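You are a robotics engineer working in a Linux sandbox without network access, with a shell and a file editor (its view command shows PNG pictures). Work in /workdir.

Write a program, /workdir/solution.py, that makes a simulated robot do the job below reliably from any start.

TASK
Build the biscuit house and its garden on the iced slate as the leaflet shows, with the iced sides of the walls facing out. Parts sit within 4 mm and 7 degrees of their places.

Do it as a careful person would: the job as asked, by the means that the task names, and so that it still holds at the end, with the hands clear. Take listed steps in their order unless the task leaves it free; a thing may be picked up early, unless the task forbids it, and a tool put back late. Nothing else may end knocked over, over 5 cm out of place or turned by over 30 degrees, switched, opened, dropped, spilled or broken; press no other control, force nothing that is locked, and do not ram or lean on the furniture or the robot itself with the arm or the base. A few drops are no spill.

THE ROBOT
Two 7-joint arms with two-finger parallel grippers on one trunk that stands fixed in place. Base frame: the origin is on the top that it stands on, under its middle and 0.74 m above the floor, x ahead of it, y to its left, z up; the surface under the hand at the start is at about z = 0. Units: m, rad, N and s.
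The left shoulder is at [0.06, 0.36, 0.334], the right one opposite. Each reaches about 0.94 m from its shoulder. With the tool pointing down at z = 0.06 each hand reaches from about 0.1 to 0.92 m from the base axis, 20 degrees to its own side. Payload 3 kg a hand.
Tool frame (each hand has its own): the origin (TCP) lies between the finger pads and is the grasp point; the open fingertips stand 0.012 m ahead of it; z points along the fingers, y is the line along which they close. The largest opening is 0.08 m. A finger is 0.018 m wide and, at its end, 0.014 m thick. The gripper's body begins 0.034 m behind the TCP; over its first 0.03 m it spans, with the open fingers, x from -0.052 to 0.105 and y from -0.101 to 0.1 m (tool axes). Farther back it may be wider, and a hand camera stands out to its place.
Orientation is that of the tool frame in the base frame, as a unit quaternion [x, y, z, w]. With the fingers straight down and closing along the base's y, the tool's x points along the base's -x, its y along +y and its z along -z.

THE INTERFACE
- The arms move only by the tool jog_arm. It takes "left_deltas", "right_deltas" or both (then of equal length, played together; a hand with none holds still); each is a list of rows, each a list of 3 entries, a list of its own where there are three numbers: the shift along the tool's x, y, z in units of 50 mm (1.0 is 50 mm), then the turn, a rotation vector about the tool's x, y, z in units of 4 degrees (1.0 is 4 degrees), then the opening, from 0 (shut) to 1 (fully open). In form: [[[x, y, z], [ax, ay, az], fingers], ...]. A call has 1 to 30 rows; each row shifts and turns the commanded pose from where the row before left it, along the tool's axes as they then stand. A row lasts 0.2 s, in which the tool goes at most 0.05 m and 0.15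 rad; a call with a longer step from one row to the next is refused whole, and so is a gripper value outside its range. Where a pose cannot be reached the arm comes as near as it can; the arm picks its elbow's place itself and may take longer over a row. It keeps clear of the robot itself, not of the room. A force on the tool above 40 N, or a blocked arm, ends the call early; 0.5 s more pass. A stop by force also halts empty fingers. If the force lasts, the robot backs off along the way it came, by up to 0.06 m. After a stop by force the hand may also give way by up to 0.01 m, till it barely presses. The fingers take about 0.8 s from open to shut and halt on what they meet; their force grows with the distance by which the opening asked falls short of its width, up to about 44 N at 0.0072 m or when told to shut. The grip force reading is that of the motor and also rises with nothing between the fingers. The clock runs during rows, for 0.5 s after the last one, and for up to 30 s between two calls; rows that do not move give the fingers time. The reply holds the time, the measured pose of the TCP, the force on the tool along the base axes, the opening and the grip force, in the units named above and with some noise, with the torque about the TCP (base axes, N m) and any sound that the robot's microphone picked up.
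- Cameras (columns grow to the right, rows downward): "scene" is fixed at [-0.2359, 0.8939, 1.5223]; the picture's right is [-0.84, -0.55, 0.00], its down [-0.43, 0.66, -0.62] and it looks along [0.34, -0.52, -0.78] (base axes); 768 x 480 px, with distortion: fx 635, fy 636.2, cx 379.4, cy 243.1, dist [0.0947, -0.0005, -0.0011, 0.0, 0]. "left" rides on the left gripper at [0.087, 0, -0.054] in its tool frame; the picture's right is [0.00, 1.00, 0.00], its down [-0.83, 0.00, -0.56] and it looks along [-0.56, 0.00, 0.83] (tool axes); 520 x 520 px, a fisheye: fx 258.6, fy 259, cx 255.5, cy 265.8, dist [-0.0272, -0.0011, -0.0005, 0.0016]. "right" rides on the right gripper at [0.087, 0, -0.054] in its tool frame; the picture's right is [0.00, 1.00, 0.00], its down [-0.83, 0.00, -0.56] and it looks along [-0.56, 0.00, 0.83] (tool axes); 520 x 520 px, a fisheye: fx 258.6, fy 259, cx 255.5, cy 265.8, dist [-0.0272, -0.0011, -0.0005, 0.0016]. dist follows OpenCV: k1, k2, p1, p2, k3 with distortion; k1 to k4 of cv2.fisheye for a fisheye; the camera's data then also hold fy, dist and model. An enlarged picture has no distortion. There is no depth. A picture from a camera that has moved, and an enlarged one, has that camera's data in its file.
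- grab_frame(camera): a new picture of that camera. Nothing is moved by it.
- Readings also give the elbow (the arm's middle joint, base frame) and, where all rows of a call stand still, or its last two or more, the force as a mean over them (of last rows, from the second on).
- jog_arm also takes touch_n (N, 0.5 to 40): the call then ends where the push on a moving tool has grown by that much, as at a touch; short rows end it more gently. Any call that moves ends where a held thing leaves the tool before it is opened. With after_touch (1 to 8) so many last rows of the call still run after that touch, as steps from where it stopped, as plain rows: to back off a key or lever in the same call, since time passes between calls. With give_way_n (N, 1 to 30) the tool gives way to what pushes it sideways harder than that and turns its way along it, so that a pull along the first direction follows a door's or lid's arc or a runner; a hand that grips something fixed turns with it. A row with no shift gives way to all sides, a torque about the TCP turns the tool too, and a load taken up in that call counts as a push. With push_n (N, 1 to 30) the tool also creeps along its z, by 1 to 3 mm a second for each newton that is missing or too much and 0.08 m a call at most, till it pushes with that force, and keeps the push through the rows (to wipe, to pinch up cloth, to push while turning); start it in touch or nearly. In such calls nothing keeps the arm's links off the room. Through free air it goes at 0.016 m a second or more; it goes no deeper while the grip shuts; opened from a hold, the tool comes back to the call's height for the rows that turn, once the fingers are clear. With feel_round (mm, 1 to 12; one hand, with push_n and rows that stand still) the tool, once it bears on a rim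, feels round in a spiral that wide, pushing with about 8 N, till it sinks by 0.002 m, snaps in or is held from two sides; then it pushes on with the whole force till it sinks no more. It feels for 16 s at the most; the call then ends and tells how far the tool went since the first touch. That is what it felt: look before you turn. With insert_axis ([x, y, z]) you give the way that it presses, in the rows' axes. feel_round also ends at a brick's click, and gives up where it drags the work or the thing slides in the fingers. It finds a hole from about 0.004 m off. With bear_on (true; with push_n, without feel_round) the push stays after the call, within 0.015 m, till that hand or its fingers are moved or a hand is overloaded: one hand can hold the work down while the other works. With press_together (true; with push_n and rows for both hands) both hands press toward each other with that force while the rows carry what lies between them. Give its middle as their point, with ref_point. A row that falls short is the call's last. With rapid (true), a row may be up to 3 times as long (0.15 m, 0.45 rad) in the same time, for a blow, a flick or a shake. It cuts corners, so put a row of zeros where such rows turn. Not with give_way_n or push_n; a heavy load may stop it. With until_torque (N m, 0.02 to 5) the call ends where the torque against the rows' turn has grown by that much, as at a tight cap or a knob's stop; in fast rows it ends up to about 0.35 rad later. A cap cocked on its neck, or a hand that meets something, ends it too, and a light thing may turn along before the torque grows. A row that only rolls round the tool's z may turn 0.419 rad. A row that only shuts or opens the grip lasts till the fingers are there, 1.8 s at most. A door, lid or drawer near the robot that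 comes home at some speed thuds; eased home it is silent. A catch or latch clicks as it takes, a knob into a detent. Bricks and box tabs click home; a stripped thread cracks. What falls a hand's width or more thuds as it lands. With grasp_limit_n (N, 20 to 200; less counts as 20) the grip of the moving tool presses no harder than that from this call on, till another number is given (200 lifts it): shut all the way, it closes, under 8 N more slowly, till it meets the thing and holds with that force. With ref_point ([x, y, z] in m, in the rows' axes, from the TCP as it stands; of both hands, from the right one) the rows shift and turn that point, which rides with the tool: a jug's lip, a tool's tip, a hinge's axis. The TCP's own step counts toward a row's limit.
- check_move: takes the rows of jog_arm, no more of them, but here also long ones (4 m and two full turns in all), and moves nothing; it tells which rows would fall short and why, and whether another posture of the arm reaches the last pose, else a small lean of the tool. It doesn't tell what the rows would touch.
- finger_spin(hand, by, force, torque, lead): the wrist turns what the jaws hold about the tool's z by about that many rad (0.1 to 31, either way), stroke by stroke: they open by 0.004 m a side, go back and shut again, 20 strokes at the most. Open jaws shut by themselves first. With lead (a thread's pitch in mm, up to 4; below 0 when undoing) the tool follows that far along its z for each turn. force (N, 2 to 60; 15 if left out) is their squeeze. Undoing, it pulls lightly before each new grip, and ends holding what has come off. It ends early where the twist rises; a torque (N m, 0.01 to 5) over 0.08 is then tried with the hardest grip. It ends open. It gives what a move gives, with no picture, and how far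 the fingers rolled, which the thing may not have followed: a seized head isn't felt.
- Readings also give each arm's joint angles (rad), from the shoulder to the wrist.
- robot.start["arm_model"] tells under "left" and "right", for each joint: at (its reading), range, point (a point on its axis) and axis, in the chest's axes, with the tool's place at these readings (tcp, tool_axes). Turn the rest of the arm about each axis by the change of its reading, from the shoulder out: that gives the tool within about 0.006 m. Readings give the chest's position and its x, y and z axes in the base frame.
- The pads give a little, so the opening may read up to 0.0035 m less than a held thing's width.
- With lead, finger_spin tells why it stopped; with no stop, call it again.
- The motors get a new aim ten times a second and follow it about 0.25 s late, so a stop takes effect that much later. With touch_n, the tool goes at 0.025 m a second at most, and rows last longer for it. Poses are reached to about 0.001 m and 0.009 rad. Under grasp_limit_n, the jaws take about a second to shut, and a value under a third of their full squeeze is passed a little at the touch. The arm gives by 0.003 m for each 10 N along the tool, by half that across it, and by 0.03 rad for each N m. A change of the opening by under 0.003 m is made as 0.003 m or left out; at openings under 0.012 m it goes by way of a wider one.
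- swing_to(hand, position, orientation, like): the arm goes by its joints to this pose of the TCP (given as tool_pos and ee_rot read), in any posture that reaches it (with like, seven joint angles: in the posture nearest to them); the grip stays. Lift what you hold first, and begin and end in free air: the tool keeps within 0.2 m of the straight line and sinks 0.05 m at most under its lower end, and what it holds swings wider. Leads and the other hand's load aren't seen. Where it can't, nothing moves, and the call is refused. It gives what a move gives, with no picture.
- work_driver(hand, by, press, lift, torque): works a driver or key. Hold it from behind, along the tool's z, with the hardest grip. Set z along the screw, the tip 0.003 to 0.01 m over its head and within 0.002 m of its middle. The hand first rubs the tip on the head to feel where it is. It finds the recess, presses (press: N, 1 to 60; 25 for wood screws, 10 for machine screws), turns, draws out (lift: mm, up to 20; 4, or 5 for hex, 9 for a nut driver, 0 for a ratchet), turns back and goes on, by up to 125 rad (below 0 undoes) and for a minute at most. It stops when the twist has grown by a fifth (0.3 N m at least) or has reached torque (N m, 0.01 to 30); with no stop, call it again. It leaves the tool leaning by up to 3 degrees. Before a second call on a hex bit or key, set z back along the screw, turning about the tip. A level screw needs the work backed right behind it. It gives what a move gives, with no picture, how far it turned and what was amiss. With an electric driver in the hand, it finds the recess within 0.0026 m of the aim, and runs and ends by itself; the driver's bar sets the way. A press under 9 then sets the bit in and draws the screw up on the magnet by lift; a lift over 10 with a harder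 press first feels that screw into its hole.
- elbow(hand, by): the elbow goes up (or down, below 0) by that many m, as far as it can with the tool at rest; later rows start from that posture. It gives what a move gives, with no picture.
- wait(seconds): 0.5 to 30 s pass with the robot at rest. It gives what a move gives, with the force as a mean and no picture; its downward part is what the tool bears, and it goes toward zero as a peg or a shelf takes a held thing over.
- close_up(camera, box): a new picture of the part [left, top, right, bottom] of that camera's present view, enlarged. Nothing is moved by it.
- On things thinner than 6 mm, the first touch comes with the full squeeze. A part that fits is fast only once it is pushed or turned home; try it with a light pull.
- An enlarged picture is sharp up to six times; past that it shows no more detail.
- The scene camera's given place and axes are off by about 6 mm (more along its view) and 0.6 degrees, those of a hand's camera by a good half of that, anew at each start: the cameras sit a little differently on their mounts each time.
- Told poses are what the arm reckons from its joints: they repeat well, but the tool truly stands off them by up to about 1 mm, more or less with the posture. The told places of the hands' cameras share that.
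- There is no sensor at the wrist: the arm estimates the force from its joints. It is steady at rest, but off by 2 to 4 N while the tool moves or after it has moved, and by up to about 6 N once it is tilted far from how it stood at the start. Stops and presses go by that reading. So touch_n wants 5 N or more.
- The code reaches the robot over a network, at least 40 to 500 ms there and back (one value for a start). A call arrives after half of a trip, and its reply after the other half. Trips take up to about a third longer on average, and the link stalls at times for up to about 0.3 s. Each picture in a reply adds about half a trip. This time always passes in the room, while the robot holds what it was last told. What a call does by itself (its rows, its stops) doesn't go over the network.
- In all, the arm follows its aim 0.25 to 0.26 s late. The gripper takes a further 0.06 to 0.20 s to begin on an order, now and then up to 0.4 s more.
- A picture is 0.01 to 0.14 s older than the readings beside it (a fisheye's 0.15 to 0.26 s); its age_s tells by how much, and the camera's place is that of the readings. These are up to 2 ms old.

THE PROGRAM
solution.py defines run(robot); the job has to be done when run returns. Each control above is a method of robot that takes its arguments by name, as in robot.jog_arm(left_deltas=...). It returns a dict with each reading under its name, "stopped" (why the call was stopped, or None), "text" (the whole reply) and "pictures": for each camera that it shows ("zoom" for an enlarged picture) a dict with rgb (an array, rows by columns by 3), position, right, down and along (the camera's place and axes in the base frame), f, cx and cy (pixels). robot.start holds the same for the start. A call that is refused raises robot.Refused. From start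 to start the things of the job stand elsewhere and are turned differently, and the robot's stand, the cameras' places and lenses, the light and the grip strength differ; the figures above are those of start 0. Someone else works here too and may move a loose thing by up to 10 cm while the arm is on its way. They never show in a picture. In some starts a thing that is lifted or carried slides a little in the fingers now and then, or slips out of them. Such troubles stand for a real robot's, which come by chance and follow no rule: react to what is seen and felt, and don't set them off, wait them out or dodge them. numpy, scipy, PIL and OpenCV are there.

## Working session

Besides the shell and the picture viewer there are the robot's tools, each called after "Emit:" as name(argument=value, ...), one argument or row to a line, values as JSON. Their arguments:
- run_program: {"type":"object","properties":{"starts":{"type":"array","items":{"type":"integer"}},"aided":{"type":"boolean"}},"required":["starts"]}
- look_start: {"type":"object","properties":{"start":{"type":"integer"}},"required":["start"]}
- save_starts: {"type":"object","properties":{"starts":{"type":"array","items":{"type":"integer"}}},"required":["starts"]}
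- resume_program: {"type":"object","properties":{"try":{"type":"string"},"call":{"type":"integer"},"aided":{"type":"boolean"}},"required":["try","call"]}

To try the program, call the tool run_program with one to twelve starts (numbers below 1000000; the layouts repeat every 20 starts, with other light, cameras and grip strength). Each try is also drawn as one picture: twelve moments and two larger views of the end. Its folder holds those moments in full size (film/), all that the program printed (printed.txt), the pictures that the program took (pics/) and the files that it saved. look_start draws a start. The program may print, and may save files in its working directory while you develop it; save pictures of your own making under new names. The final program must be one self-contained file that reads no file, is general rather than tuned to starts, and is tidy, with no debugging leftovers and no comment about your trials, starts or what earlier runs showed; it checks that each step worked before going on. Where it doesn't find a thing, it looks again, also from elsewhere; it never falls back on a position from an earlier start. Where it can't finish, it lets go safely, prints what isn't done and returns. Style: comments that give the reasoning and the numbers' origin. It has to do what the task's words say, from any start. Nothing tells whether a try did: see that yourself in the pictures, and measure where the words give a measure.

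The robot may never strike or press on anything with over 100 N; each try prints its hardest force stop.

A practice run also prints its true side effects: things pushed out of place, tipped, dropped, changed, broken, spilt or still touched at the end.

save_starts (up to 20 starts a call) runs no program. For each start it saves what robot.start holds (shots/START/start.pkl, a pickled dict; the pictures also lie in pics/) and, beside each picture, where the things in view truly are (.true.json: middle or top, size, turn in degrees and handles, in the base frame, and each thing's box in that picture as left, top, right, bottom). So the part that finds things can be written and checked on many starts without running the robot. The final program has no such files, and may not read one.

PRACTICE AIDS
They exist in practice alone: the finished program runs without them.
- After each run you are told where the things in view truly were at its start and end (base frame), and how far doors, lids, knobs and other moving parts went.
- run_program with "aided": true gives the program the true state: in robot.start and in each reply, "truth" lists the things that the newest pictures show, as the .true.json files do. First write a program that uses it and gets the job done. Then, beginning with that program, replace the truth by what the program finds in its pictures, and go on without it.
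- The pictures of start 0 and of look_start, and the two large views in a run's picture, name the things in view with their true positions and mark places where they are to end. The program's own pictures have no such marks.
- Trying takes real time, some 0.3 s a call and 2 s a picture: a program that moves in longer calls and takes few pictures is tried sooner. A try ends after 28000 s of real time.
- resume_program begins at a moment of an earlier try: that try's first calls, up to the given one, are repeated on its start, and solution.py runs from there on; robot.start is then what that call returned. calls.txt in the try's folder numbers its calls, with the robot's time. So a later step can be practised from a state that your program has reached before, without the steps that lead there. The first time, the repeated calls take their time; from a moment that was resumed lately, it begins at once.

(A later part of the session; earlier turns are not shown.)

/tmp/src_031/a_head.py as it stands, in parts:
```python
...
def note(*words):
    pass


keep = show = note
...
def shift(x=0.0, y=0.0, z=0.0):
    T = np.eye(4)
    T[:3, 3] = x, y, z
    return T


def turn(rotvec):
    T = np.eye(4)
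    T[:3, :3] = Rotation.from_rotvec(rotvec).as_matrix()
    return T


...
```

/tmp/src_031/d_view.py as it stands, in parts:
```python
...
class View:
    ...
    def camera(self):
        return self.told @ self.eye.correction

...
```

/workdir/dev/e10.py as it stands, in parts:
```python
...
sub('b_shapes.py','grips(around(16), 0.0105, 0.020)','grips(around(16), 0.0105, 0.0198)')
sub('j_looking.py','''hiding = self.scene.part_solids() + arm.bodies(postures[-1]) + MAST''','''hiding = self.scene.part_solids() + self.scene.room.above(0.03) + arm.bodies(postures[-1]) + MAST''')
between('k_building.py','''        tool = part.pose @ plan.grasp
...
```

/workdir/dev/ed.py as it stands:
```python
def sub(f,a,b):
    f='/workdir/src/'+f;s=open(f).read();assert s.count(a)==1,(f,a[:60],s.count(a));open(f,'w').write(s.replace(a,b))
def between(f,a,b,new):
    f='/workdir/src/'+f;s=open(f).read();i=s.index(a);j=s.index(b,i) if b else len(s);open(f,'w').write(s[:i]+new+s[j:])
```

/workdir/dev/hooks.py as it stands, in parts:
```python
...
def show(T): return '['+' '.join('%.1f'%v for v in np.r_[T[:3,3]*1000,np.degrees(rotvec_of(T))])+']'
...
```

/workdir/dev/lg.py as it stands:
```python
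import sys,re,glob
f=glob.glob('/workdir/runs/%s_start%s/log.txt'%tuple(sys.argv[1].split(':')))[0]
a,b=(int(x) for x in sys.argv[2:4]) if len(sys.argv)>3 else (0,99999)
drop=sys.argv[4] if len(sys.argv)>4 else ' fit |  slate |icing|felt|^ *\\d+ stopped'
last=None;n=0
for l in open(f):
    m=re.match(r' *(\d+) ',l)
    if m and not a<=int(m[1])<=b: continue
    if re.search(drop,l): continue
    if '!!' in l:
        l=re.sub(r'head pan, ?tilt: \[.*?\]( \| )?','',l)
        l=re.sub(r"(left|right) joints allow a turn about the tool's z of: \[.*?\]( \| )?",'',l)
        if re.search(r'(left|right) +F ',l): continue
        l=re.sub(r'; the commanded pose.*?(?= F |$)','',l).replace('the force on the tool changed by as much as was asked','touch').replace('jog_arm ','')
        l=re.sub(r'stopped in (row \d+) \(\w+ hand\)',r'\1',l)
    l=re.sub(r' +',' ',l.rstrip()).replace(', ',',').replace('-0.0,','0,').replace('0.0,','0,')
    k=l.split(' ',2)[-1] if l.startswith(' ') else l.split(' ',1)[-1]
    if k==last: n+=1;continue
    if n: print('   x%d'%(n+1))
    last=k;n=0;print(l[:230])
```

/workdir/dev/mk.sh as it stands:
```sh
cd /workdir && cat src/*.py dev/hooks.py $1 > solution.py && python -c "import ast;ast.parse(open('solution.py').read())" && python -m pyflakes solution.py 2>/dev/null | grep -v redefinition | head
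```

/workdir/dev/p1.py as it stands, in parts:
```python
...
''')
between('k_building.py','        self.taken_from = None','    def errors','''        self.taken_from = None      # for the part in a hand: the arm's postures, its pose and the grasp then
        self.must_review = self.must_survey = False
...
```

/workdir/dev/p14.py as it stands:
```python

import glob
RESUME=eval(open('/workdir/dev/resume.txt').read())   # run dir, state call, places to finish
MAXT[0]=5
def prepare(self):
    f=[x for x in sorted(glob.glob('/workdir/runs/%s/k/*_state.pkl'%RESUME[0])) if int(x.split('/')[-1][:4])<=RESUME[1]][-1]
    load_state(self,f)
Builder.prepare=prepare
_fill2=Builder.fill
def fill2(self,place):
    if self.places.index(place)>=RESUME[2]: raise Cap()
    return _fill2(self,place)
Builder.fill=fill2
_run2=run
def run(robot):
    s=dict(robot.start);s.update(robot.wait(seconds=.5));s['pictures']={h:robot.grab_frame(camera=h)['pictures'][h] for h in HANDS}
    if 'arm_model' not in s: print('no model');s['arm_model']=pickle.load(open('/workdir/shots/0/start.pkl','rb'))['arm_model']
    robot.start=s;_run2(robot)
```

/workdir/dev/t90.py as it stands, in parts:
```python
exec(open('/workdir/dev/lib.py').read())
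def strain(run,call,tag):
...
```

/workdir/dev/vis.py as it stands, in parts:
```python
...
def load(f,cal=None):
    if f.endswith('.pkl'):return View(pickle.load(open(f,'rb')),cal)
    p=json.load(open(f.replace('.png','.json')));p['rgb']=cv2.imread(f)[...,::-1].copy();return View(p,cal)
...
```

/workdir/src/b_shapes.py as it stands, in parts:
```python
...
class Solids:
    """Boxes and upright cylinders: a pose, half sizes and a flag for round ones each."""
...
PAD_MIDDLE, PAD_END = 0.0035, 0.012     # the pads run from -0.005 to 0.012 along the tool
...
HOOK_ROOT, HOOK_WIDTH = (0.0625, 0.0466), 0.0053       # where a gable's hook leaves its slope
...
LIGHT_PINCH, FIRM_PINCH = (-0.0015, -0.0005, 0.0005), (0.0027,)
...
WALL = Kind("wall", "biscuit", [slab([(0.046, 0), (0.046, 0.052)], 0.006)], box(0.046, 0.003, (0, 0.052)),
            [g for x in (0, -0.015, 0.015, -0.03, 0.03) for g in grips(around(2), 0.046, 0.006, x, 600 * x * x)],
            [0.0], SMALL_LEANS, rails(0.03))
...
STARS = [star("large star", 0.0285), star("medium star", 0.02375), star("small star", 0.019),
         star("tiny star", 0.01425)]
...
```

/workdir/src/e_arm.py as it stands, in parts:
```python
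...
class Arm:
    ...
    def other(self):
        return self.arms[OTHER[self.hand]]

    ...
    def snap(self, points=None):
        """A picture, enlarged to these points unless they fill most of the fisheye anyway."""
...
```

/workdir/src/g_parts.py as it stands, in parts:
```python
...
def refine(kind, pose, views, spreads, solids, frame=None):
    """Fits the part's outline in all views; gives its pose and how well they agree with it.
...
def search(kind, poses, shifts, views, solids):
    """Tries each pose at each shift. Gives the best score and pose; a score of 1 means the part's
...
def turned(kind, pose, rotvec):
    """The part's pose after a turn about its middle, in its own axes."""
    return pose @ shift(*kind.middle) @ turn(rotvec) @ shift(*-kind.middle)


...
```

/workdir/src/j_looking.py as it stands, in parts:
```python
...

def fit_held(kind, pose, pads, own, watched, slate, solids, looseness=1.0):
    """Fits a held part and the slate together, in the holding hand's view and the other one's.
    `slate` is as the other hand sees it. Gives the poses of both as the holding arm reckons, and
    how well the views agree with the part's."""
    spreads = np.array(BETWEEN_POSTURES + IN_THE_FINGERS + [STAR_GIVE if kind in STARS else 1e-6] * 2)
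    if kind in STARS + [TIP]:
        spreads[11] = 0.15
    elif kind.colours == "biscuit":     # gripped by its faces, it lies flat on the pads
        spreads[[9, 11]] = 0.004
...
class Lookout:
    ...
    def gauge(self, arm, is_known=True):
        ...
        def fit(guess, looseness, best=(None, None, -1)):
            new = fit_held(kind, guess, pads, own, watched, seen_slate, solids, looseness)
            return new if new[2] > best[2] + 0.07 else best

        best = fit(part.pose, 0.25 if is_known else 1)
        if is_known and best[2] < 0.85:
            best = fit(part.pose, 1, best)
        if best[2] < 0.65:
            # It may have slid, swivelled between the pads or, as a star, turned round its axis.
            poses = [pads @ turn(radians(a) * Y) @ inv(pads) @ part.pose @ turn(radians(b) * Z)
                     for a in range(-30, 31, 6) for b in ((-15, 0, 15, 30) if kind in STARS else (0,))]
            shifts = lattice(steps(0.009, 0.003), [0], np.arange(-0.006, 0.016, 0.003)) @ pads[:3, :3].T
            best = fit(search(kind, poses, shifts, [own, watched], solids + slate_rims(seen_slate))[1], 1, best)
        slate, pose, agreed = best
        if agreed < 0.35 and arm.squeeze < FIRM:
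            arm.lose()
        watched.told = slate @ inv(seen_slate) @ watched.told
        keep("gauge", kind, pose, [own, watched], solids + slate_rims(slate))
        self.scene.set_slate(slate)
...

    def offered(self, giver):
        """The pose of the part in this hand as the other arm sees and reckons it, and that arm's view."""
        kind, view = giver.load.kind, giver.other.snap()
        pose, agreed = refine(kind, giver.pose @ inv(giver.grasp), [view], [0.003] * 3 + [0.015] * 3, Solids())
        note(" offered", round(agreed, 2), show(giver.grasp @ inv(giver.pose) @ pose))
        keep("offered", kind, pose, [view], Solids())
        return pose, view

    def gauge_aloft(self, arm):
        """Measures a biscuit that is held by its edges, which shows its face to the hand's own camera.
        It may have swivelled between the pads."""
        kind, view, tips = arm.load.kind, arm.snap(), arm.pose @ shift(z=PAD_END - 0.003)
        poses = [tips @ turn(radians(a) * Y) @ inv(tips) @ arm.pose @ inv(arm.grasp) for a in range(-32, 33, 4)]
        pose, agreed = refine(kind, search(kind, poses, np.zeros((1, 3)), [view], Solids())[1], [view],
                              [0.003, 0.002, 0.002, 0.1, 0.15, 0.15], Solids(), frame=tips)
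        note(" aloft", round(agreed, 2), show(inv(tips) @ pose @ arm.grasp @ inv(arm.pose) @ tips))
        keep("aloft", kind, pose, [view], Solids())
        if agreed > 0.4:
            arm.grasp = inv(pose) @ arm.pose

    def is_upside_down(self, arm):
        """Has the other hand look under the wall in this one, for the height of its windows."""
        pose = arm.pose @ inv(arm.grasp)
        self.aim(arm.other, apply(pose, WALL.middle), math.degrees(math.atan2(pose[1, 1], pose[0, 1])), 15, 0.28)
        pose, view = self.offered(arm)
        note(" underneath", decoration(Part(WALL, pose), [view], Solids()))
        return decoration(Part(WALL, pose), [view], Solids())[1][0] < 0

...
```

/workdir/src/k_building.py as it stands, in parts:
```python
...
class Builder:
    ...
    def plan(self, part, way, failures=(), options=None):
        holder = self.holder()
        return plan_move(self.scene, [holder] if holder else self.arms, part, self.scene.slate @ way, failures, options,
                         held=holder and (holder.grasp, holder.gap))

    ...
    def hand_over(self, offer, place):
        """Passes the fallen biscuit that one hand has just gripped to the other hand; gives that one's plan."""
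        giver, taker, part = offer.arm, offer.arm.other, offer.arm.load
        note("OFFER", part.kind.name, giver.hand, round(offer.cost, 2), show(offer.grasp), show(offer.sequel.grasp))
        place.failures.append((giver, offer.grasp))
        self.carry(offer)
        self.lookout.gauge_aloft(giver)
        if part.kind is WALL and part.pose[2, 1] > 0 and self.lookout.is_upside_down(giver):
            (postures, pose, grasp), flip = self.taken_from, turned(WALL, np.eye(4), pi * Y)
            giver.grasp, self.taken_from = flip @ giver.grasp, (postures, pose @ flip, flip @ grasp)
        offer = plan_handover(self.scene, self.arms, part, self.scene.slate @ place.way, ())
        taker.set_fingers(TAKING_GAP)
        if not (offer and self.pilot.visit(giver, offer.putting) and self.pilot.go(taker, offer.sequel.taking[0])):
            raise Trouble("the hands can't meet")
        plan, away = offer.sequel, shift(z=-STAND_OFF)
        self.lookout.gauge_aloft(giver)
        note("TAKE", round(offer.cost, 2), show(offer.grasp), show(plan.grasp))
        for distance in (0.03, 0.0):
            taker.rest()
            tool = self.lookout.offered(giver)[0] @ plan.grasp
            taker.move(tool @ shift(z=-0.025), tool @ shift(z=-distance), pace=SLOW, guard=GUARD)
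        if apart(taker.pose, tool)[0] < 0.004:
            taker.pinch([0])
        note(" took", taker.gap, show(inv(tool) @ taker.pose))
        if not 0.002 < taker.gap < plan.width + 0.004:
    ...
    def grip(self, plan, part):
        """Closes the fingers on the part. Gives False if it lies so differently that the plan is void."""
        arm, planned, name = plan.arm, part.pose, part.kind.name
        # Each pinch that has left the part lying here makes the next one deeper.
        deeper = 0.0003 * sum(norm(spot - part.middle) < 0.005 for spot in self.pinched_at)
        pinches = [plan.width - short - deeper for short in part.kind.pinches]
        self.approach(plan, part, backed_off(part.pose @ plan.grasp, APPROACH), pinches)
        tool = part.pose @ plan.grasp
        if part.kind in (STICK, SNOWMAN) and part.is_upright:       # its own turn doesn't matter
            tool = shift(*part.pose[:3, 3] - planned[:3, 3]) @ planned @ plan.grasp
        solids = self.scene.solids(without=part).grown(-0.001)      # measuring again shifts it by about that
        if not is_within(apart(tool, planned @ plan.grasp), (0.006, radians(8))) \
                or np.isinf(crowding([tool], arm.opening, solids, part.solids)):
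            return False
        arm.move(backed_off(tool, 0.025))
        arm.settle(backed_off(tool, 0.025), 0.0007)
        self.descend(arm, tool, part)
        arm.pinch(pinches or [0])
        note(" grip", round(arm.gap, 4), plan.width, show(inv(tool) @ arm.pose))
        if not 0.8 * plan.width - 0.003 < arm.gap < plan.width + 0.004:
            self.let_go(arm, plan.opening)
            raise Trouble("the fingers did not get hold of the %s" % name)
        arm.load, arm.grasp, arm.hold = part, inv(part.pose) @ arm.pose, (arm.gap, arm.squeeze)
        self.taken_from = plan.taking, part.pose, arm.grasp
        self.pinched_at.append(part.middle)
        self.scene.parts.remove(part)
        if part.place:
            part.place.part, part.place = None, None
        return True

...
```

```bash
cd /workdir && export OMP_NUM_THREADS=1 && for n in 67 63 65 68; do echo == $n; grep -n "OFFER\|aloft\|offered\| took\|TROUBLE\|DROP\|== FILL.*gable" runs/034_start$n/log.txt | cut -d: -f2- | cut -c1-130 | head -24; done; grep -h "pinch" runs/031_start101/log.txt | head -8
```

```text
== 67
  56 == FILL round window gable clock 73.8 real 168
  67 DROP round window gable [397.2 285.9 240.3 125.5 124.5 -18.3]
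  67 TROUBLE released
 122 == FILL round window gable clock 205.4 real 318
 129 OFFER round window gable left 0.66 [68.8 8.0 55.6 82.4 -42.9 42.9] [-59.2 0.0 50.3 0.0 140.0 0.0]
 135  aloft 0.35 [-2.1 -0.7 -0.3 -0.1 17.7 4.5]
 139  aloft 0.35 [-1.1 0.4 -1.1 0.5 19.0 6.0]
 141  offered 0.87 [3.0 1.3 -2.3 0.8 0.1 -0.2]
 144  offered 0.92 [5.9 0.9 -4.4 0.2 -0.1 -0.3]
 146  took 0.0056 [-0.0 0.1 -0.7 0.2 -0.1 -0.1]
 176 == FILL door gable clock 306.6 real 492
 229 == FILL round window gable clock 384.5 real 587
 274 == FILL round window gable clock 446.8 real 664
 357 OFFER wall left 0.82 [-23.0 0.0 1.5 0.0 -0.0 0.0] [13.8 0.0 51.9 0.0 160.0 0.0]
 363 TROUBLE the way to the slate is blocked
 527 TROUBLE the roof did not stay in its place
 578 == FILL door gable clock 951.1 real 1320
 738 TROUBLE the roof did not stay in its place
 863 TROUBLE the roof did not stay in its place
 946 == FILL door gable clock 1527.0 real 1998
1013 TROUBLE the roof did not stay in its place
1093 == FILL door gable clock 1772.5 real 2304
1093 TROUBLE no grasp suits the door gable
1170 == FILL door gable clock 1920.3 real 2476
== 63
  56 == FILL round window gable clock 71.1 real 171
  85 == FILL door gable clock 132.5 real 253
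 100 DROP door gable [390.3 227.9 241.5 -120.0 -117.3 -3.5]
 100 TROUBLE released
 180 == FILL door gable clock 288.7 real 489
 187 OFFER door gable left 1.58 [68.8 -8.0 55.6 -82.4 -42.9 -42.9] [-59.2 0.0 50.3 169.1 -0.0 61.6]
 191  aloft 0.3 [0.9 -1.0 0.1 2.7 -10.1 0.1]
 195  aloft 0.4 [1.4 0.6 0.1 4.2 -2.9 1.4]
 197  offered 0.78 [-4.6 -3.1 -2.7 -1.5 -0.0 2.1]
 200  offered 0.87 [2.8 -2.6 -5.6 -1.3 -0.2 2.3]
 202  took 0.0055 [-1.2 0.1 -1.5 0.1 -0.1 0.0]
 268 == FILL door gable clock 450.3 real 708
 314 == FILL door gable clock 510.1 real 779
 569 == FILL door gable clock 881.6 real 1223
 569 TROUBLE no grasp suits the door gable
 648 == FILL door gable clock 1001.8 real 1367
 648 TROUBLE no door gable was found
 725 == FILL door gable clock 1127.0 real 1510
 725 TROUBLE no door gable was found
== 65
  57 == FILL round window gable clock 82.4 real 181
  88 == FILL door gable clock 146.7 real 265
 103 DROP door gable [388.4 248.1 239.9 -123.4 -124.1 7.7]
 103 TROUBLE released
 153 == FILL door gable clock 255.9 real 412
 165 OFFER door gable right 1.99 [-68.8 -10.5 55.6 -49.0 -94.2 -94.2] [59.2 -0.0 50.3 -169.1 0.0 61.6]
 170  aloft 0.35 [-1.3 -0.3 -0.3 -3.8 28.0 2.5]
 175  aloft 0.42 [-2.1 0.6 -1.8 -2.4 27.9 3.2]
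 177  offered 0.18 [0.2 -2.0 -3.1 -0.2 0.1 0.3]
 180  offered 0.24 [-0.5 -2.5 0.5 -0.2 0.0 -0.6]
 182  took 0.0 [0.9 -0.4 0.2 -0.3 -0.2 -0.2]
 184 TROUBLE the other hand did not get hold of the door gable
 195 == FILL door gable clock 367.1 real 543
 250 == FILL door gable clock 485.1 real 683
 253 == FILL door gable clock 510.7 real 707
 276 == FILL door gable clock 581.7 real 800
 276 TROUBLE no grasp suits the door gable
 324 == FILL door gable clock 662.5 real 905
 327 == FILL door gable clock 689.1 real 930
 327 TROUBLE no grasp suits the door gable
 374 == FILL door gable clock 768.7 real 1045
 377 == FILL door gable clock 795.5 real 1068
 437 == FILL door gable clock 906.6 real 1200
 440 == FILL door gable clock 934.3 real 1226
== 68
  62 == FILL round window gable clock 106.5 real 197
  69 TROUBLE the round window gable slipped out of the fingers
 117 == FILL round window gable clock 224.3 real 339
 144 == FILL door gable clock 290.3 real 423
 159 DROP door gable [393.5 269.3 240.0 126.2 -123.7 18.7]
 159 TROUBLE released
 246 == FILL door gable clock 509.1 real 660
 256 OFFER door gable left 2.48 [-68.8 8.0 55.6 82.4 42.9 -42.9] [59.2 -0.0 50.3 -169.1 0.0 61.6]
 264  aloft 0.65 [-1.9 1.7 -0.1 -1.7 -11.9 -4.5]
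 268  aloft 0.65 [-0.4 -0.2 0.3 -0.2 -0.8 -0.6]
 270  offered 0.16 [0.8 2.4 -4.3 0.5 0.1 -0.5]
 273  offered 0.17 [0.0 -7.0 -2.0 0.2 -0.0 0.3]
 275  took 0.0 [0.0 -0.1 0.3 0.3 0.2 0.3]
 277 TROUBLE the other hand did not get hold of the door gable
 288 == FILL door gable clock 607.6 real 788
 347 == FILL door gable clock 725.0 real 914
 357 OFFER door gable left 3.84 [-68.8 8.0 55.6 82.4 42.9 -42.9] [59.2 0.0 50.3 -0.0 -140.0 -0.0]
 364  aloft 0.69 [-1.6 1.5 2.8 4.1 -5.6 -2.2]
 368  aloft 0.73 [-3.7 -1.9 -1.2 1.0 2.8 -1.8]
 370  offered 0.78 [1.5 0.1 0.1 -2.0 0.2 0.6]
 373  offered 0.85 [-0.7 -1.3 0.1 -3.2 -0.3 0.5]
 375  took 0.006 [-0.0 0.6 -0.3 0.1 0.1 -0.2]
  67   pinch 0 0.0065 23.0
 104   pinch 0 0.0065 23.2
 152   pinch 0 0.0065 19.8
 185   pinch 0 0.0065 21.0
 257   pinch 0.014499999999999999 0.017 12.6
 314   pinch 0.014499999999999999 0.0167 12.4
 383   pinch 0.014499999999999999 0.0167 12.3
 432   pinch 0.0155 0.0156 0.1
```

```bash
cd /workdir && export OMP_NUM_THREADS=1 && cat > /tmp/ed1.py <<'EOF'
import sys;sys.path.insert(0,'/workdir/dev')
from ed import *
between('j_looking.py','    def offered(self, giver):','    def is_upside_down','''    def offered(self, giver):
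        """The pose of the biscuit in this hand as the other arm sees and reckons it, and that arm's view."""
        kind, view = giver.load.kind, giver.other.snap()
        pose, agreed = max((refine(kind, guess, [view], [0.003] * 3 + [0.015] * 3, Solids())
                            for guess in swivelled(giver, range(-9, 10, 3))), key=lambda fit: fit[1])
        note(" offered", round(agreed, 2), show(giver.grasp @ inv(giver.pose) @ pose))
        keep("offered", kind, pose, [view], Solids())
        return pose, view

    def gauge_aloft(self, arm):
        """Measures a wall that is held by its edges, which shows its face to the hand's own camera."""
        view, tips = arm.snap(), arm.pose @ shift(z=PAD_END - 0.003)
        guess = search(WALL, swivelled(arm, range(-32, 33, 4)), np.zeros((1, 3)), [view], Solids())[1]
        pose, agreed = refine(WALL, guess, [view], [0.003, 0.002, 0.002, 0.1, 0.15, 0.15], Solids(), frame=tips)
        note(" aloft", round(agreed, 2), show(inv(tips) @ pose @ arm.grasp @ inv(arm.pose) @ tips))
        keep("aloft", WALL, pose, [view], Solids())
        if agreed > 0.4:
            arm.grasp = inv(pose) @ arm.pose

''')
sub('j_looking.py','''def fit_held(''','''def swivelled(arm, degrees, pivot=PAD_END - 0.003):
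    """The poses of the part in this hand after it has swivelled between the pads."""
    return [arm.pose @ shift(z=pivot) @ turn(radians(a) * Y) @ shift(z=-pivot) @ inv(arm.grasp) for a in degrees]


def fit_held(''')
sub('j_looking.py','''            poses = [pads @ turn(radians(a) * Y) @ inv(pads) @ part.pose @ turn(radians(b) * Z)
                     for a in range(-30, 31, 6) for b in ((-15, 0, 15, 30) if kind in STARS else (0,))]''','''            poses = [pose @ turn(radians(angle) * Z) for pose in swivelled(arm, range(-30, 31, 6), PAD_MIDDLE)
                     for angle in ((-15, 0, 15, 30) if kind in STARS else (0,))]''')
sub('k_building.py','''        self.lookout.gauge_aloft(giver)
        if part.kind is WALL and part.pose[2, 1] > 0 and self.lookout.is_upside_down(giver):
            (postures, pose, grasp), flip = self.taken_from, turned(WALL, np.eye(4), pi * Y)
            giver.grasp, self.taken_from = flip @ giver.grasp, (postures, pose @ flip, flip @ grasp)
''','''        if part.kind is WALL:
            self.lookout.gauge_aloft(giver)
            if part.pose[2, 1] > 0 and self.lookout.is_upside_down(giver):
                (postures, pose, grasp), flip = self.taken_from, turned(WALL, np.eye(4), pi * Y)
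                giver.grasp, self.taken_from = flip @ giver.grasp, (postures, pose @ flip, flip @ grasp)
''')
sub('k_building.py','''        self.lookout.gauge_aloft(giver)
        note("TAKE"''','''        note("TAKE"''')
sub('k_building.py','''        pinches = [plan.width - short - deeper for short in part.kind.pinches]''','''        pinches = [plan.width - short - deeper for short in (FIRM_PINCH if plan.width == HOOK_WIDTH else part.kind.pinches)]''')
EOF
python /tmp/ed1.py; cat dev/ed.py; sed -i 's/^RESUME=.*/RESUME=eval(open("\/workdir\/dev\/resume.txt").read())[int(os.getcwd().split("start")[-1].split("_")[0])]/' dev/p14.py
echo "{67:('034_start67',122,2),63:('034_start63',180,2),65:('034_start65',153,2),68:('034_start68',246,2)}" > dev/resume.txt
sh dev/mk.sh dev/p14.py; cat dev/t90.py; ls runs | tail -15; sed -n 120,124p runs/034_start67/calls.txt
```

```text
def sub(f,a,b):
    f='/workdir/src/'+f;s=open(f).read();assert s.count(a)==1,(f,a[:60],s.count(a));open(f,'w').write(s.replace(a,b))
def between(f,a,b,new):
    f='/workdir/src/'+f;s=open(f).read();i=s.index(a);j=s.index(b,i) if b else len(s);open(f,'w').write(s[:i]+new+s[j:])
exec(open('/workdir/dev/lib.py').read())
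def strain(run,call,tag):
    k,T,vs,S=kept(run,call,tag)
    sp=np.array([.003,.001,.002,.03,.03,.02,.04,.04,.04])
    def P(u):
        A=np.eye(4);A[0,0]+=u[6];A[2,2]+=u[7];A[0,2]=A[2,0]=u[8]
        return T@shift(*k.middle)@nudge(u[:6])@A@shift(*-k.middle)
    u=best_guess([match_part(k,T,v,.009,S) for v in vs],lambda u:[P(u)]*len(vs),sp)
    for reach in (.003,.002,.0013,.001):
        M=[match_part(k,P(u),v,reach,S) for v in vs]
        u=solve(lambda u:np.concatenate([softened(m.misses(P(u))) for m in M]),sp,u)
    w,V=np.linalg.eigh([[u[6],u[8]],[u[8],u[7]]])
    print(run,call,k.name,len(vs),round(agreement(M,P(u)),2),'strain %',(100*w).round(1),'dir',round(math.degrees(math.atan(V[1,0]/V[0,0]))))
    return [overlay(v,k,P(u),380,S) for v in vs]
if __name__=='__main__':
  ims=[]
  for run in sys.argv[1:]:
    for name in ('roundwindowgable','doorgable'):
        for f in sorted(glob.glob('/workdir/runs/%s/k/*remeasure*%s.pkl'%(run,name))):
            if len(pickle.load(open(f,'rb'))[3])>2:
                c=int(os.path.basename(f)[:4]);last=c
                if any(int(l.split()[0])<c and 'seated wall' in l for l in open('/workdir/runs/%s/log.txt'%run) if l.split()[0].isdigit()):break
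                best=c
        try: ims+=strain(run,best,'remeasure*'+name)[:4]
        except Exception as e:print(e)
  save(ims[:12],4)
031_start117
031_start118
031_start119
032_start0
033_start117
034_start60
034_start61
034_start62
034_start63
034_start64
034_start65
034_start66
034_start67
034_start68
034_start69
120 204.3 s swing_to
121 205.4 s wait
122 205.5 s close_up
123 214.8 s jog_arm
124 216.1 s swing_to
```

```bash
cd /workdir && sed -i 's/if self.places.index(place)>=RESUME\[2\]: raise Cap()/if self.places.index(place)>=RESUME[2]:\n        self.review();raise Cap()/' dev/p14.py && sh dev/mk.sh dev/p14.py && tail -22 solution.py
```

```text
    except Cap: note('CAP');print('dev cap')
    except Exception: note(traceback.format_exc());print(traceback.format_exc()[-600:])
    note('END real',round(time.time()-T0),'cpu',round(time.process_time()),'MB',__import__('resource').getrusage(0).ru_maxrss//1000)

import glob
RESUME=eval(open("/workdir/dev/resume.txt").read())[int(os.getcwd().split("start")[-1].split("_")[0])]
MAXT[0]=5
def prepare(self):
    f=[x for x in sorted(glob.glob('/workdir/runs/%s/k/*_state.pkl'%RESUME[0])) if int(x.split('/')[-1][:4])<=RESUME[1]][-1]
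    load_state(self,f)
Builder.prepare=prepare
_fill2=Builder.fill
def fill2(self,place):
    if self.places.index(place)>=RESUME[2]:
        self.review();raise Cap()
    return _fill2(self,place)
Builder.fill=fill2
_run2=run
def run(robot):
    s=dict(robot.start);s.update(robot.wait(seconds=.5));s['pictures']={h:robot.grab_frame(camera=h)['pictures'][h] for h in HANDS}
    if 'arm_model' not in s: print('no model');s['arm_model']=pickle.load(open('/workdir/shots/0/start.pkl','rb'))['arm_model']
    robot.start=s;_run2(robot)
```

Emit:
resume_program(
  try="034_start63",
  call=180,
)

```text
start 63: the program ran to its end; ended at 500 s after 120 calls; force stops 0; side effects: none; picture: runs/035_start63/film.png
truly, at the start (base frame, m): iced slate middle [0.344, 0.045, 0.014], turned -92.0 degrees; door gable middle [0.393, 0.395, 0.054], turned -92.0 degrees; biscuit wall middle [0.388, 0.266, 0.036], turned -92.0 degrees; biscuit roof middle [0.42, -0.165, 0.031], turned -90.0 degrees; biscuit fence middle [0.324, 0.434, 0.026], turned -92.0 degrees; round window gable middle [0.458, 0.393, 0.054], turned -92.0 degrees; biscuit wall middle [0.453, 0.264, 0.036], turned -92.0 degrees; biscuit roof middle [0.42, -0.26, 0.031], turned -90.0 degrees; biscuit fence middle [0.321, 0.354, 0.026], turned -92.0 degrees; wafer roll middle [0.256, 0.393, 0.024], turned -2.0 degrees; sugar snowman middle [0.351, 0.31, 0.034], turned -4.0 degrees; chocolate stick middle [0.46, -0.345, 0.046], turned -90.0 degrees; large star biscuit middle [0.281, -0.138, 0.016], turned -73.0 degrees; medium star biscuit middle [0.28, -0.293, 0.016], turned -90.0 degrees; small star biscuit middle [0.28, -0.232, 0.016], turned -90.0 degrees; tiny star biscuit middle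 [0.26, -0.351, 0.016], turned -147.0 degrees
truly, at the end (base frame, m): iced slate middle [0.344, 0.045, 0.014], turned -92.0 degrees; door gable middle [0.321, 0.087, 0.06], turned -92.0 degrees; biscuit wall middle [0.391, 0.267, 0.036], turned -92.0 degrees; biscuit roof middle [0.42, -0.165, 0.031], turned -90.0 degrees; biscuit fence middle [0.324, 0.434, 0.026], turned -92.0 degrees; round window gable middle [0.422, 0.083, 0.06], turned 87.0 degrees; biscuit wall middle [0.453, 0.264, 0.036], turned -92.0 degrees; biscuit roof middle [0.42, -0.26, 0.031], turned -90.0 degrees; biscuit fence middle [0.321, 0.354, 0.026], turned -92.0 degrees; wafer roll middle [0.256, 0.393, 0.024], turned -2.0 degrees; sugar snowman middle [0.351, 0.31, 0.034], turned -4.0 degrees; chocolate stick middle [0.46, -0.345, 0.046], turned -90.0 degrees; large star biscuit middle [0.281, -0.138, 0.016], turned -73.0 degrees; medium star biscuit middle [0.28, -0.293, 0.016], turned -90.0 degrees; small star biscuit middle [0.28, -0.232, 0.016], turned -90.0 degrees; tiny star biscuit middle [0.26, -0.351, 0.016], turned -147.0 degrees
dev cap
```

```bash
cd /workdir && export OMP_NUM_THREADS=1; python dev/lg.py 035:63 0 200 'slate|held|watcher|exact' | cut -c1-150 | head -40; python dev/t90.py 035_start63
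```

```text
 0 cwd /workdir/runs/035_start63 layout 3
 0 == FILL door gable clock 0 real 223
 0 PLAN door gable left 1.58 [68.8 -8.0 55.6 -82.4 -42.9 -42.9]
 23 confirm door gable 0.66 0.9 [0.5 -0.3 0.1 0.1 0.1 0.1]
 29 pinch 0.0026 0.0055 6.7
 29 grip 0.0055 0.0053 [-0.5 -0.6 0.5 -0.0 -0.3 0.2]
 29 OFFER door gable left 1.58 [68.8 -8.0 55.6 -82.4 -42.9 -42.9] [-59.2 0.0 50.3 169.1 -0.0 61.6]
 35 TAKE 0.88 [68.0 -7.5 55.5 -82.6 -42.9 -42.6] [-59.2 0.0 50.3 169.1 -0.0 61.6]
 37 offered 0.92 [-2.7 1.8 -0.5 0.5 -0.1 -1.2]
 40 offered 0.96 [0.7 0.4 -2.7 -0.6 -0.3 -1.5]
 42 pinch 0 0.0059 21.9
 42 took 0.0059 [0.0 -0.3 -2.1 0.3 0.5 0.0]
 65 !! right row 8: touch F [1.4,-0.3,-2.0] gap 0.0059
 65 stopped right stopped in row 8 (right hand): the force on the tool changed by as much as was asked; the commanded pose now lies on the row's line,
 66 !! right the right tool went since the first touch: [0.0015,0.0035,-0.0019] F [-1.2,-0.4,2.0] gap 0.0055
 66 felt ['chest position: [-0.0001,0,0.3339]','chest axes: [[1.0,0,0.0001],[0,1.0,0.0],[-0.0001,0,1.0]]']
 68 seated door gable [1.6 1.3 5.3 -0.5 -7.8 0.2]
 79 seated door gable [0.2 -0.9 -0.9 -0.2 0.3 -0.2]
 84 remeasure door gable 0.97 [0.4 -0.7 -1.1 0.0 0.0 -0.0]
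 84 JUDGE door gable [0.4 -0.7 -1.1 0.0 0.0 -0.0] [0.0013 0.0007] True
 102 remeasure round window gable 0.98 [-0.3 -0.4 -1.1 0.2 -0.0 -0.2]
 102 JUDGE round window gable [-0.3 -0.4 -1.1 0.2 -0.0 -0.2] [0.0013 0.0045] True
 102 remeasure door gable 0.99 [0.4 -0.5 -1.0 0.1 0.0 -0.0]
 102 JUDGE door gable [0.4 -0.5 -1.0 0.1 0.0 -0.0] [0.0012 0.002 ] True
 117 remeasure round window gable 0.99 [-0.2 -0.4 -1.0 0.1 -0.1 -0.2]
 117 JUDGE round window gable [-0.2 -0.4 -1.0 0.1 -0.1 -0.2] [0.0012 0.0045] True
 117 remeasure door gable 0.98 [0.4 -0.5 -1.0 0.1 0.0 -0.0]
 117 JUDGE door gable [0.4 -0.5 -1.0 0.1 0.0 -0.0] [0.0012 0.0024] True
 117 CAP
 117 END real 486 cpu 23 MB 243
035_start63 117 round window gable 4 0.98 strain % [0.2 0.4] dir -39
035_start63 117 door gable 4 0.98 strain % [-0.3 -0. ] dir 4
```

Emit:
resume_program(
  try="034_start65",
  call=153,
)

```text
start 65: the program ran to its end; ended at 624 s after 210 calls; force stops 0; side effects: none; picture: runs/036_start65/film.png
truly, at the start (base frame, m): iced slate middle [0.339, -0.048, 0.014], turned 91.0 degrees; door gable middle [0.395, 0.302, 0.054], turned -90.0 degrees; biscuit wall middle [0.395, 0.173, 0.036], turned -90.0 degrees; biscuit roof middle [0.42, -0.265, 0.031], turned -90.0 degrees; biscuit fence middle [0.325, 0.338, 0.026], turned -90.0 degrees; round window gable middle [0.46, 0.302, 0.054], turned -90.0 degrees; biscuit wall middle [0.46, 0.173, 0.036], turned -90.0 degrees; biscuit roof middle [0.42, -0.36, 0.031], turned -90.0 degrees; biscuit fence middle [0.325, 0.258, 0.026], turned -90.0 degrees; wafer roll middle [0.259, 0.295, 0.024], turned 0.0 degrees; sugar snowman middle [0.243, 0.164, 0.034], turned 28.0 degrees; chocolate stick middle [0.46, -0.445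, 0.046], turned -90.0 degrees; large star biscuit middle [0.266, -0.25, 0.016], turned -73.0 degrees; medium star biscuit middle [0.28, -0.393, 0.016], turned -90.0 degrees; small star biscuit middle [0.264, -0.323, 0.016], turned -147.0 degrees; tiny star biscuit middle [0.235, -0.529, 0.006], turned -132.0 degrees
truly, at the end (base frame, m): iced slate middle [0.339, -0.048, 0.014], turned 91.0 degrees; door gable middle [0.364, -0.091, 0.059], turned 91.0 degrees; biscuit wall middle [0.398, 0.173, 0.036], turned -90.0 degrees; biscuit roof middle [0.42, -0.265, 0.031], turned -90.0 degrees; biscuit fence middle [0.325, 0.338, 0.026], turned -90.0 degrees; round window gable middle [0.263, -0.09, 0.06], turned -89.0 degrees; biscuit wall middle [0.46, 0.173, 0.036], turned -90.0 degrees; biscuit roof middle [0.42, -0.36, 0.031], turned -90.0 degrees; biscuit fence middle [0.325, 0.258, 0.026], turned -90.0 degrees; wafer roll middle [0.258, 0.295, 0.024], turned 0.0 degrees; sugar snowman middle [0.243, 0.164, 0.034], turned 28.0 degrees; chocolate stick middle [0.46, -0.445, 0.046], turned -90.0 degrees; large star biscuit middle [0.266, -0.25, 0.016], turned -73.0 degrees; medium star biscuit middle [0.28, -0.393, 0.016], turned -90.0 degrees; small star biscuit middle [0.264, -0.323, 0.016], turned -147.0 degrees; tiny star biscuit middle [0.235, -0.529, 0.006], turned -132.0 degrees
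dev cap
```

```bash
cd /workdir && export OMP_NUM_THREADS=1; python dev/lg.py 036:65 0 300 'slate|watcher|exact|remeasure' | cut -c1-170 | head -50; python dev/t90.py 036_start65;  python dev/lg.py 035:63 42 80 'slate|watcher|exact|remeasure' | cut -c1-170 | grep held
```

```text
 0 cwd /workdir/runs/036_start65 layout 5
 0 == FILL door gable clock 0 real 202
 0 PLAN door gable right 1.99 [-68.8 -10.5 55.6 -49.0 -94.2 -94.2]
 30 confirm door gable 0.75 0.97 [1.1 1.1 -0.9 -0.7 -0.1 1.0]
 36 pinch 0.0026 0.0048 11.9
 36 grip 0.0048 0.0053 [0.3 0.4 0.5 -0.2 -0.3 0.2]
 36 OFFER door gable right 1.99 [-68.8 -10.5 55.6 -49.0 -94.2 -94.2] [59.2 -0.0 50.3 -169.1 0.0 61.6]
 44 TAKE 0.7 [-68.6 -10.0 56.1 -49.5 -94.1 -94.2] [59.2 -0.0 50.3 -169.1 0.0 61.6]
 46 offered 0.9 [0.5 1.9 -6.0 0.3 -0.3 0.5]
 49 offered 0.94 [-0.1 2.0 -4.4 0.5 0.3 0.4]
 51 pinch 0 0.0056 18.0
 51 took 0.0056 [1.7 -0.5 -2.1 -0.3 -0.2 -0.1]
 65 held [(348,0.84),(72,0.93),(69,0.81)] [-0.5,-0.3,-1.0,0,0,-0.2,-1.4,0.1,4.2,0,-1.4,0,0,0.0]
 69 held [(381,0.68),(76,0.84),(183,0.63)] [-0.2,-0.5,0.3,0,-0.1,-0.2,0.6,0.3,-0.3,0,-1.6,0,0,-0.0]
 69 held [(381,0.67),(76,0.89),(184,0.46)] [-0.1,-0.5,0.3,0,-0.1,-0.2,-0.1,0.4,1.7,0,-3.0,0,0,-0.0]
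 73 held [(369,0.62),(63,0.81),(120,0.59)] [-0.1,-0.5,0.3,0.1,-0.1,-0.2,-0.3,-0.1,-0.1,0,-0.1,0,0,-0.0]
 73 held [(369,0.62),(57,0.98),(121,0.73)] [0,-0.4,0.3,0,-0.1,-0.3,-1.3,-0.3,2.7,0,-0.1,0,0,-0.0]
 73 seated door gable [-3.4 -0.4 -1.6 0.0 0.2 0.2]
 77 held [(383,0.69),(74,0.95),(185,0.52)] [0,-0.2,0.1,-0.1,-0.1,-0.1,-0.1,-0.1,-0.4,0,0.1,0,0,-0.0]
 77 held [(384,0.7),(76,0.86),(183,0.46)] [0,-0.2,0.1,-0.1,-0.1,-0.1,0.2,-0.1,-1.6,0,-1.1,0,0,-0.0]
 84 held [(372,0.64),(61,0.93),(124,0.69)] [0.1,-0.4,0.3,0,-0.1,-0.3,-0.1,0,-0.1,0,-0.1,0,0,-0.0]
   x2
 84 seated door gable [-0.5 0.2 0.3 -0.3 0.3 0.2]
 89 JUDGE door gable [-2.4 -0.1 -2.3 -0.4 -1.0 0.2] [0.0039 0.0187] False
 107 JUDGE round window gable [0.2 -0.2 -0.9 0.1 -0.1 0.2] [0.001 0.005] True
 107 loose 0.77 0.79 [-2.4 0.9 -2.2 0.5 -0.8 -0.4]
 107 JUDGE door gable [-2.4 0.6 -2.2 0.3 -0.8 -0.3] [0.0037 0.0157] False
 107 == FILL door gable clock 472.8 real 429
 107 MEND door gable [0.0037 0.0157] ('right',np.float64(0.1),'[-0.0 0.0 81.5 -0.0 180.0 0.0]')
 110 confirm door gable 0.77 0.96 [-0.4 0.4 0.2 0.0 0.3 0.2]
 116 pinch 0 0.0057 18.4
 116 grip 0.0057 0.006 [0.1 0.1 0.4 -0.1 -0.2 -0.2]
 120 held [(355,0.97),(105,0.91),(97,0.66)] [0.3,-0.6,0,0,0,0,1.1,-0.2,1.8,0,-0.9,0,0,-0.0]
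 123 held [(356,0.98),(108,0.91),(100,0.65)] [0.5,-0.7,-0.1,0.1,0,0,0.1,-0.1,-0.2,0,0.1,0,0,-0.0]
 123 held [(356,0.98),(110,0.89),(108,0.64)] [0.5,-0.7,0,0,0,0.1,0,-0.1,-0.4,-0.1,0.2,0,0,-0.0]
 130 held [(357,0.99),(109,0.91),(101,0.67)] [0.4,-0.5,0.2,0,0,0,0.3,0.4,-0.1,0,1.0,0,0,-0.0]
 130 held [(357,0.99),(110,0.9),(101,0.67)] [0.4,-0.5,0.2,0,0,0,0.3,0.4,-0.1,-0.1,1.1,0.1,0,-0.0]
 130 seated door gable [-1.1 0.5 -0.4 0.3 0.5 0.4]
 135 JUDGE door gable [-2.9 -0.2 -2.3 -0.3 -0.9 0.2] [0.0043 0.0173] False
 152 JUDGE round window gable [0.2 -0.2 -0.9 0.2 -0.1 0.2] [0.001 0.005] True
 152 loose 0.74 0.75 [-2.9 0.6 -2.4 0.5 -0.8 0.0]
 152 JUDGE door gable [-2.8 0.4 -2.3 0.4 -0.8 0.1] [0.0042 0.0157] False
 152 == FILL door gable clock 537.4 real 505
 152 MEND door gable [0.0042 0.0157] ('right',np.float64(0.1),'[-0.0 0.0 81.5 0.0 180.0 0.0]')
 155 confirm door gable 0.77 0.96 [0.1 -0.1 0.1 -0.3 0.1 0.3]
 159 pinch 0 0.0057 18.3
 159 grip 0.0057 0.006 [-0.4 0.3 -0.2 0.2 0.0 0.3]
 163 held [(358,0.97),(99,0.92),(95,0.65)] [0.2,-0.1,0.1,0,0,0,1.6,0.3,1.8,0.1,-0.8,0.2,0,-0.0]
 166 held [(357,0.99),(102,0.91),(100,0.63)] [0.2,-0.1,0.2,0,0,0.1,0.5,0,0,0,0.2,0,0,-0.0]
 166 held [(357,0.99),(102,0.92),(100,0.63)] [0.2,-0.1,0.2,0,-0.1,0.1,0.5,0,0,0,0.2,0.1,0,-0.0]
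036_start65 207 round window gable 4 0.99 strain % [-0.1 -0. ] dir 10
036_start65 207 door gable 4 0.9 strain % [-3.8 -0.2] dir 33
 56 held [(409,0.99),(151,0.98),(171,0.99)] [1.4,1.9,0.4,0.1,-0.1,0.1,-3.2,0.4,3.6,-0.2,1.4,-0.3,0,0.0]
 60 held [(445,0.89),(164,0.95),(168,0.99)] [1.2,1.7,0.7,0,0.1,0.1,1.0,0.6,-0.1,0,-0.4,0,0,0.0]
 68 held [(449,0.91),(153,0.9),(117,0.6)] [1.5,1.8,0.8,0,0,0.1,0.8,-0.2,-0.4,-0.1,5.9,0,0,0.0]
 68 held [(448,0.91),(151,0.99),(126,0.93)] [1.5,1.8,0.8,0,0,0.1,-0.6,-0.5,0.2,-0.3,7.9,0.2,0,0.0]
 72 held [(454,0.89),(151,1.0),(167,0.72)] [1.5,1.5,0.5,0,0,0.1,0,-0.1,-1.0,0,-0.2,0,0,-0.0]
 79 held [(454,0.91),(151,1.0),(106,0.99)] [1.7,1.8,0.8,0.1,0,0.1,0.3,-0.1,0.7,0,-0.1,0,0,0.0]
```

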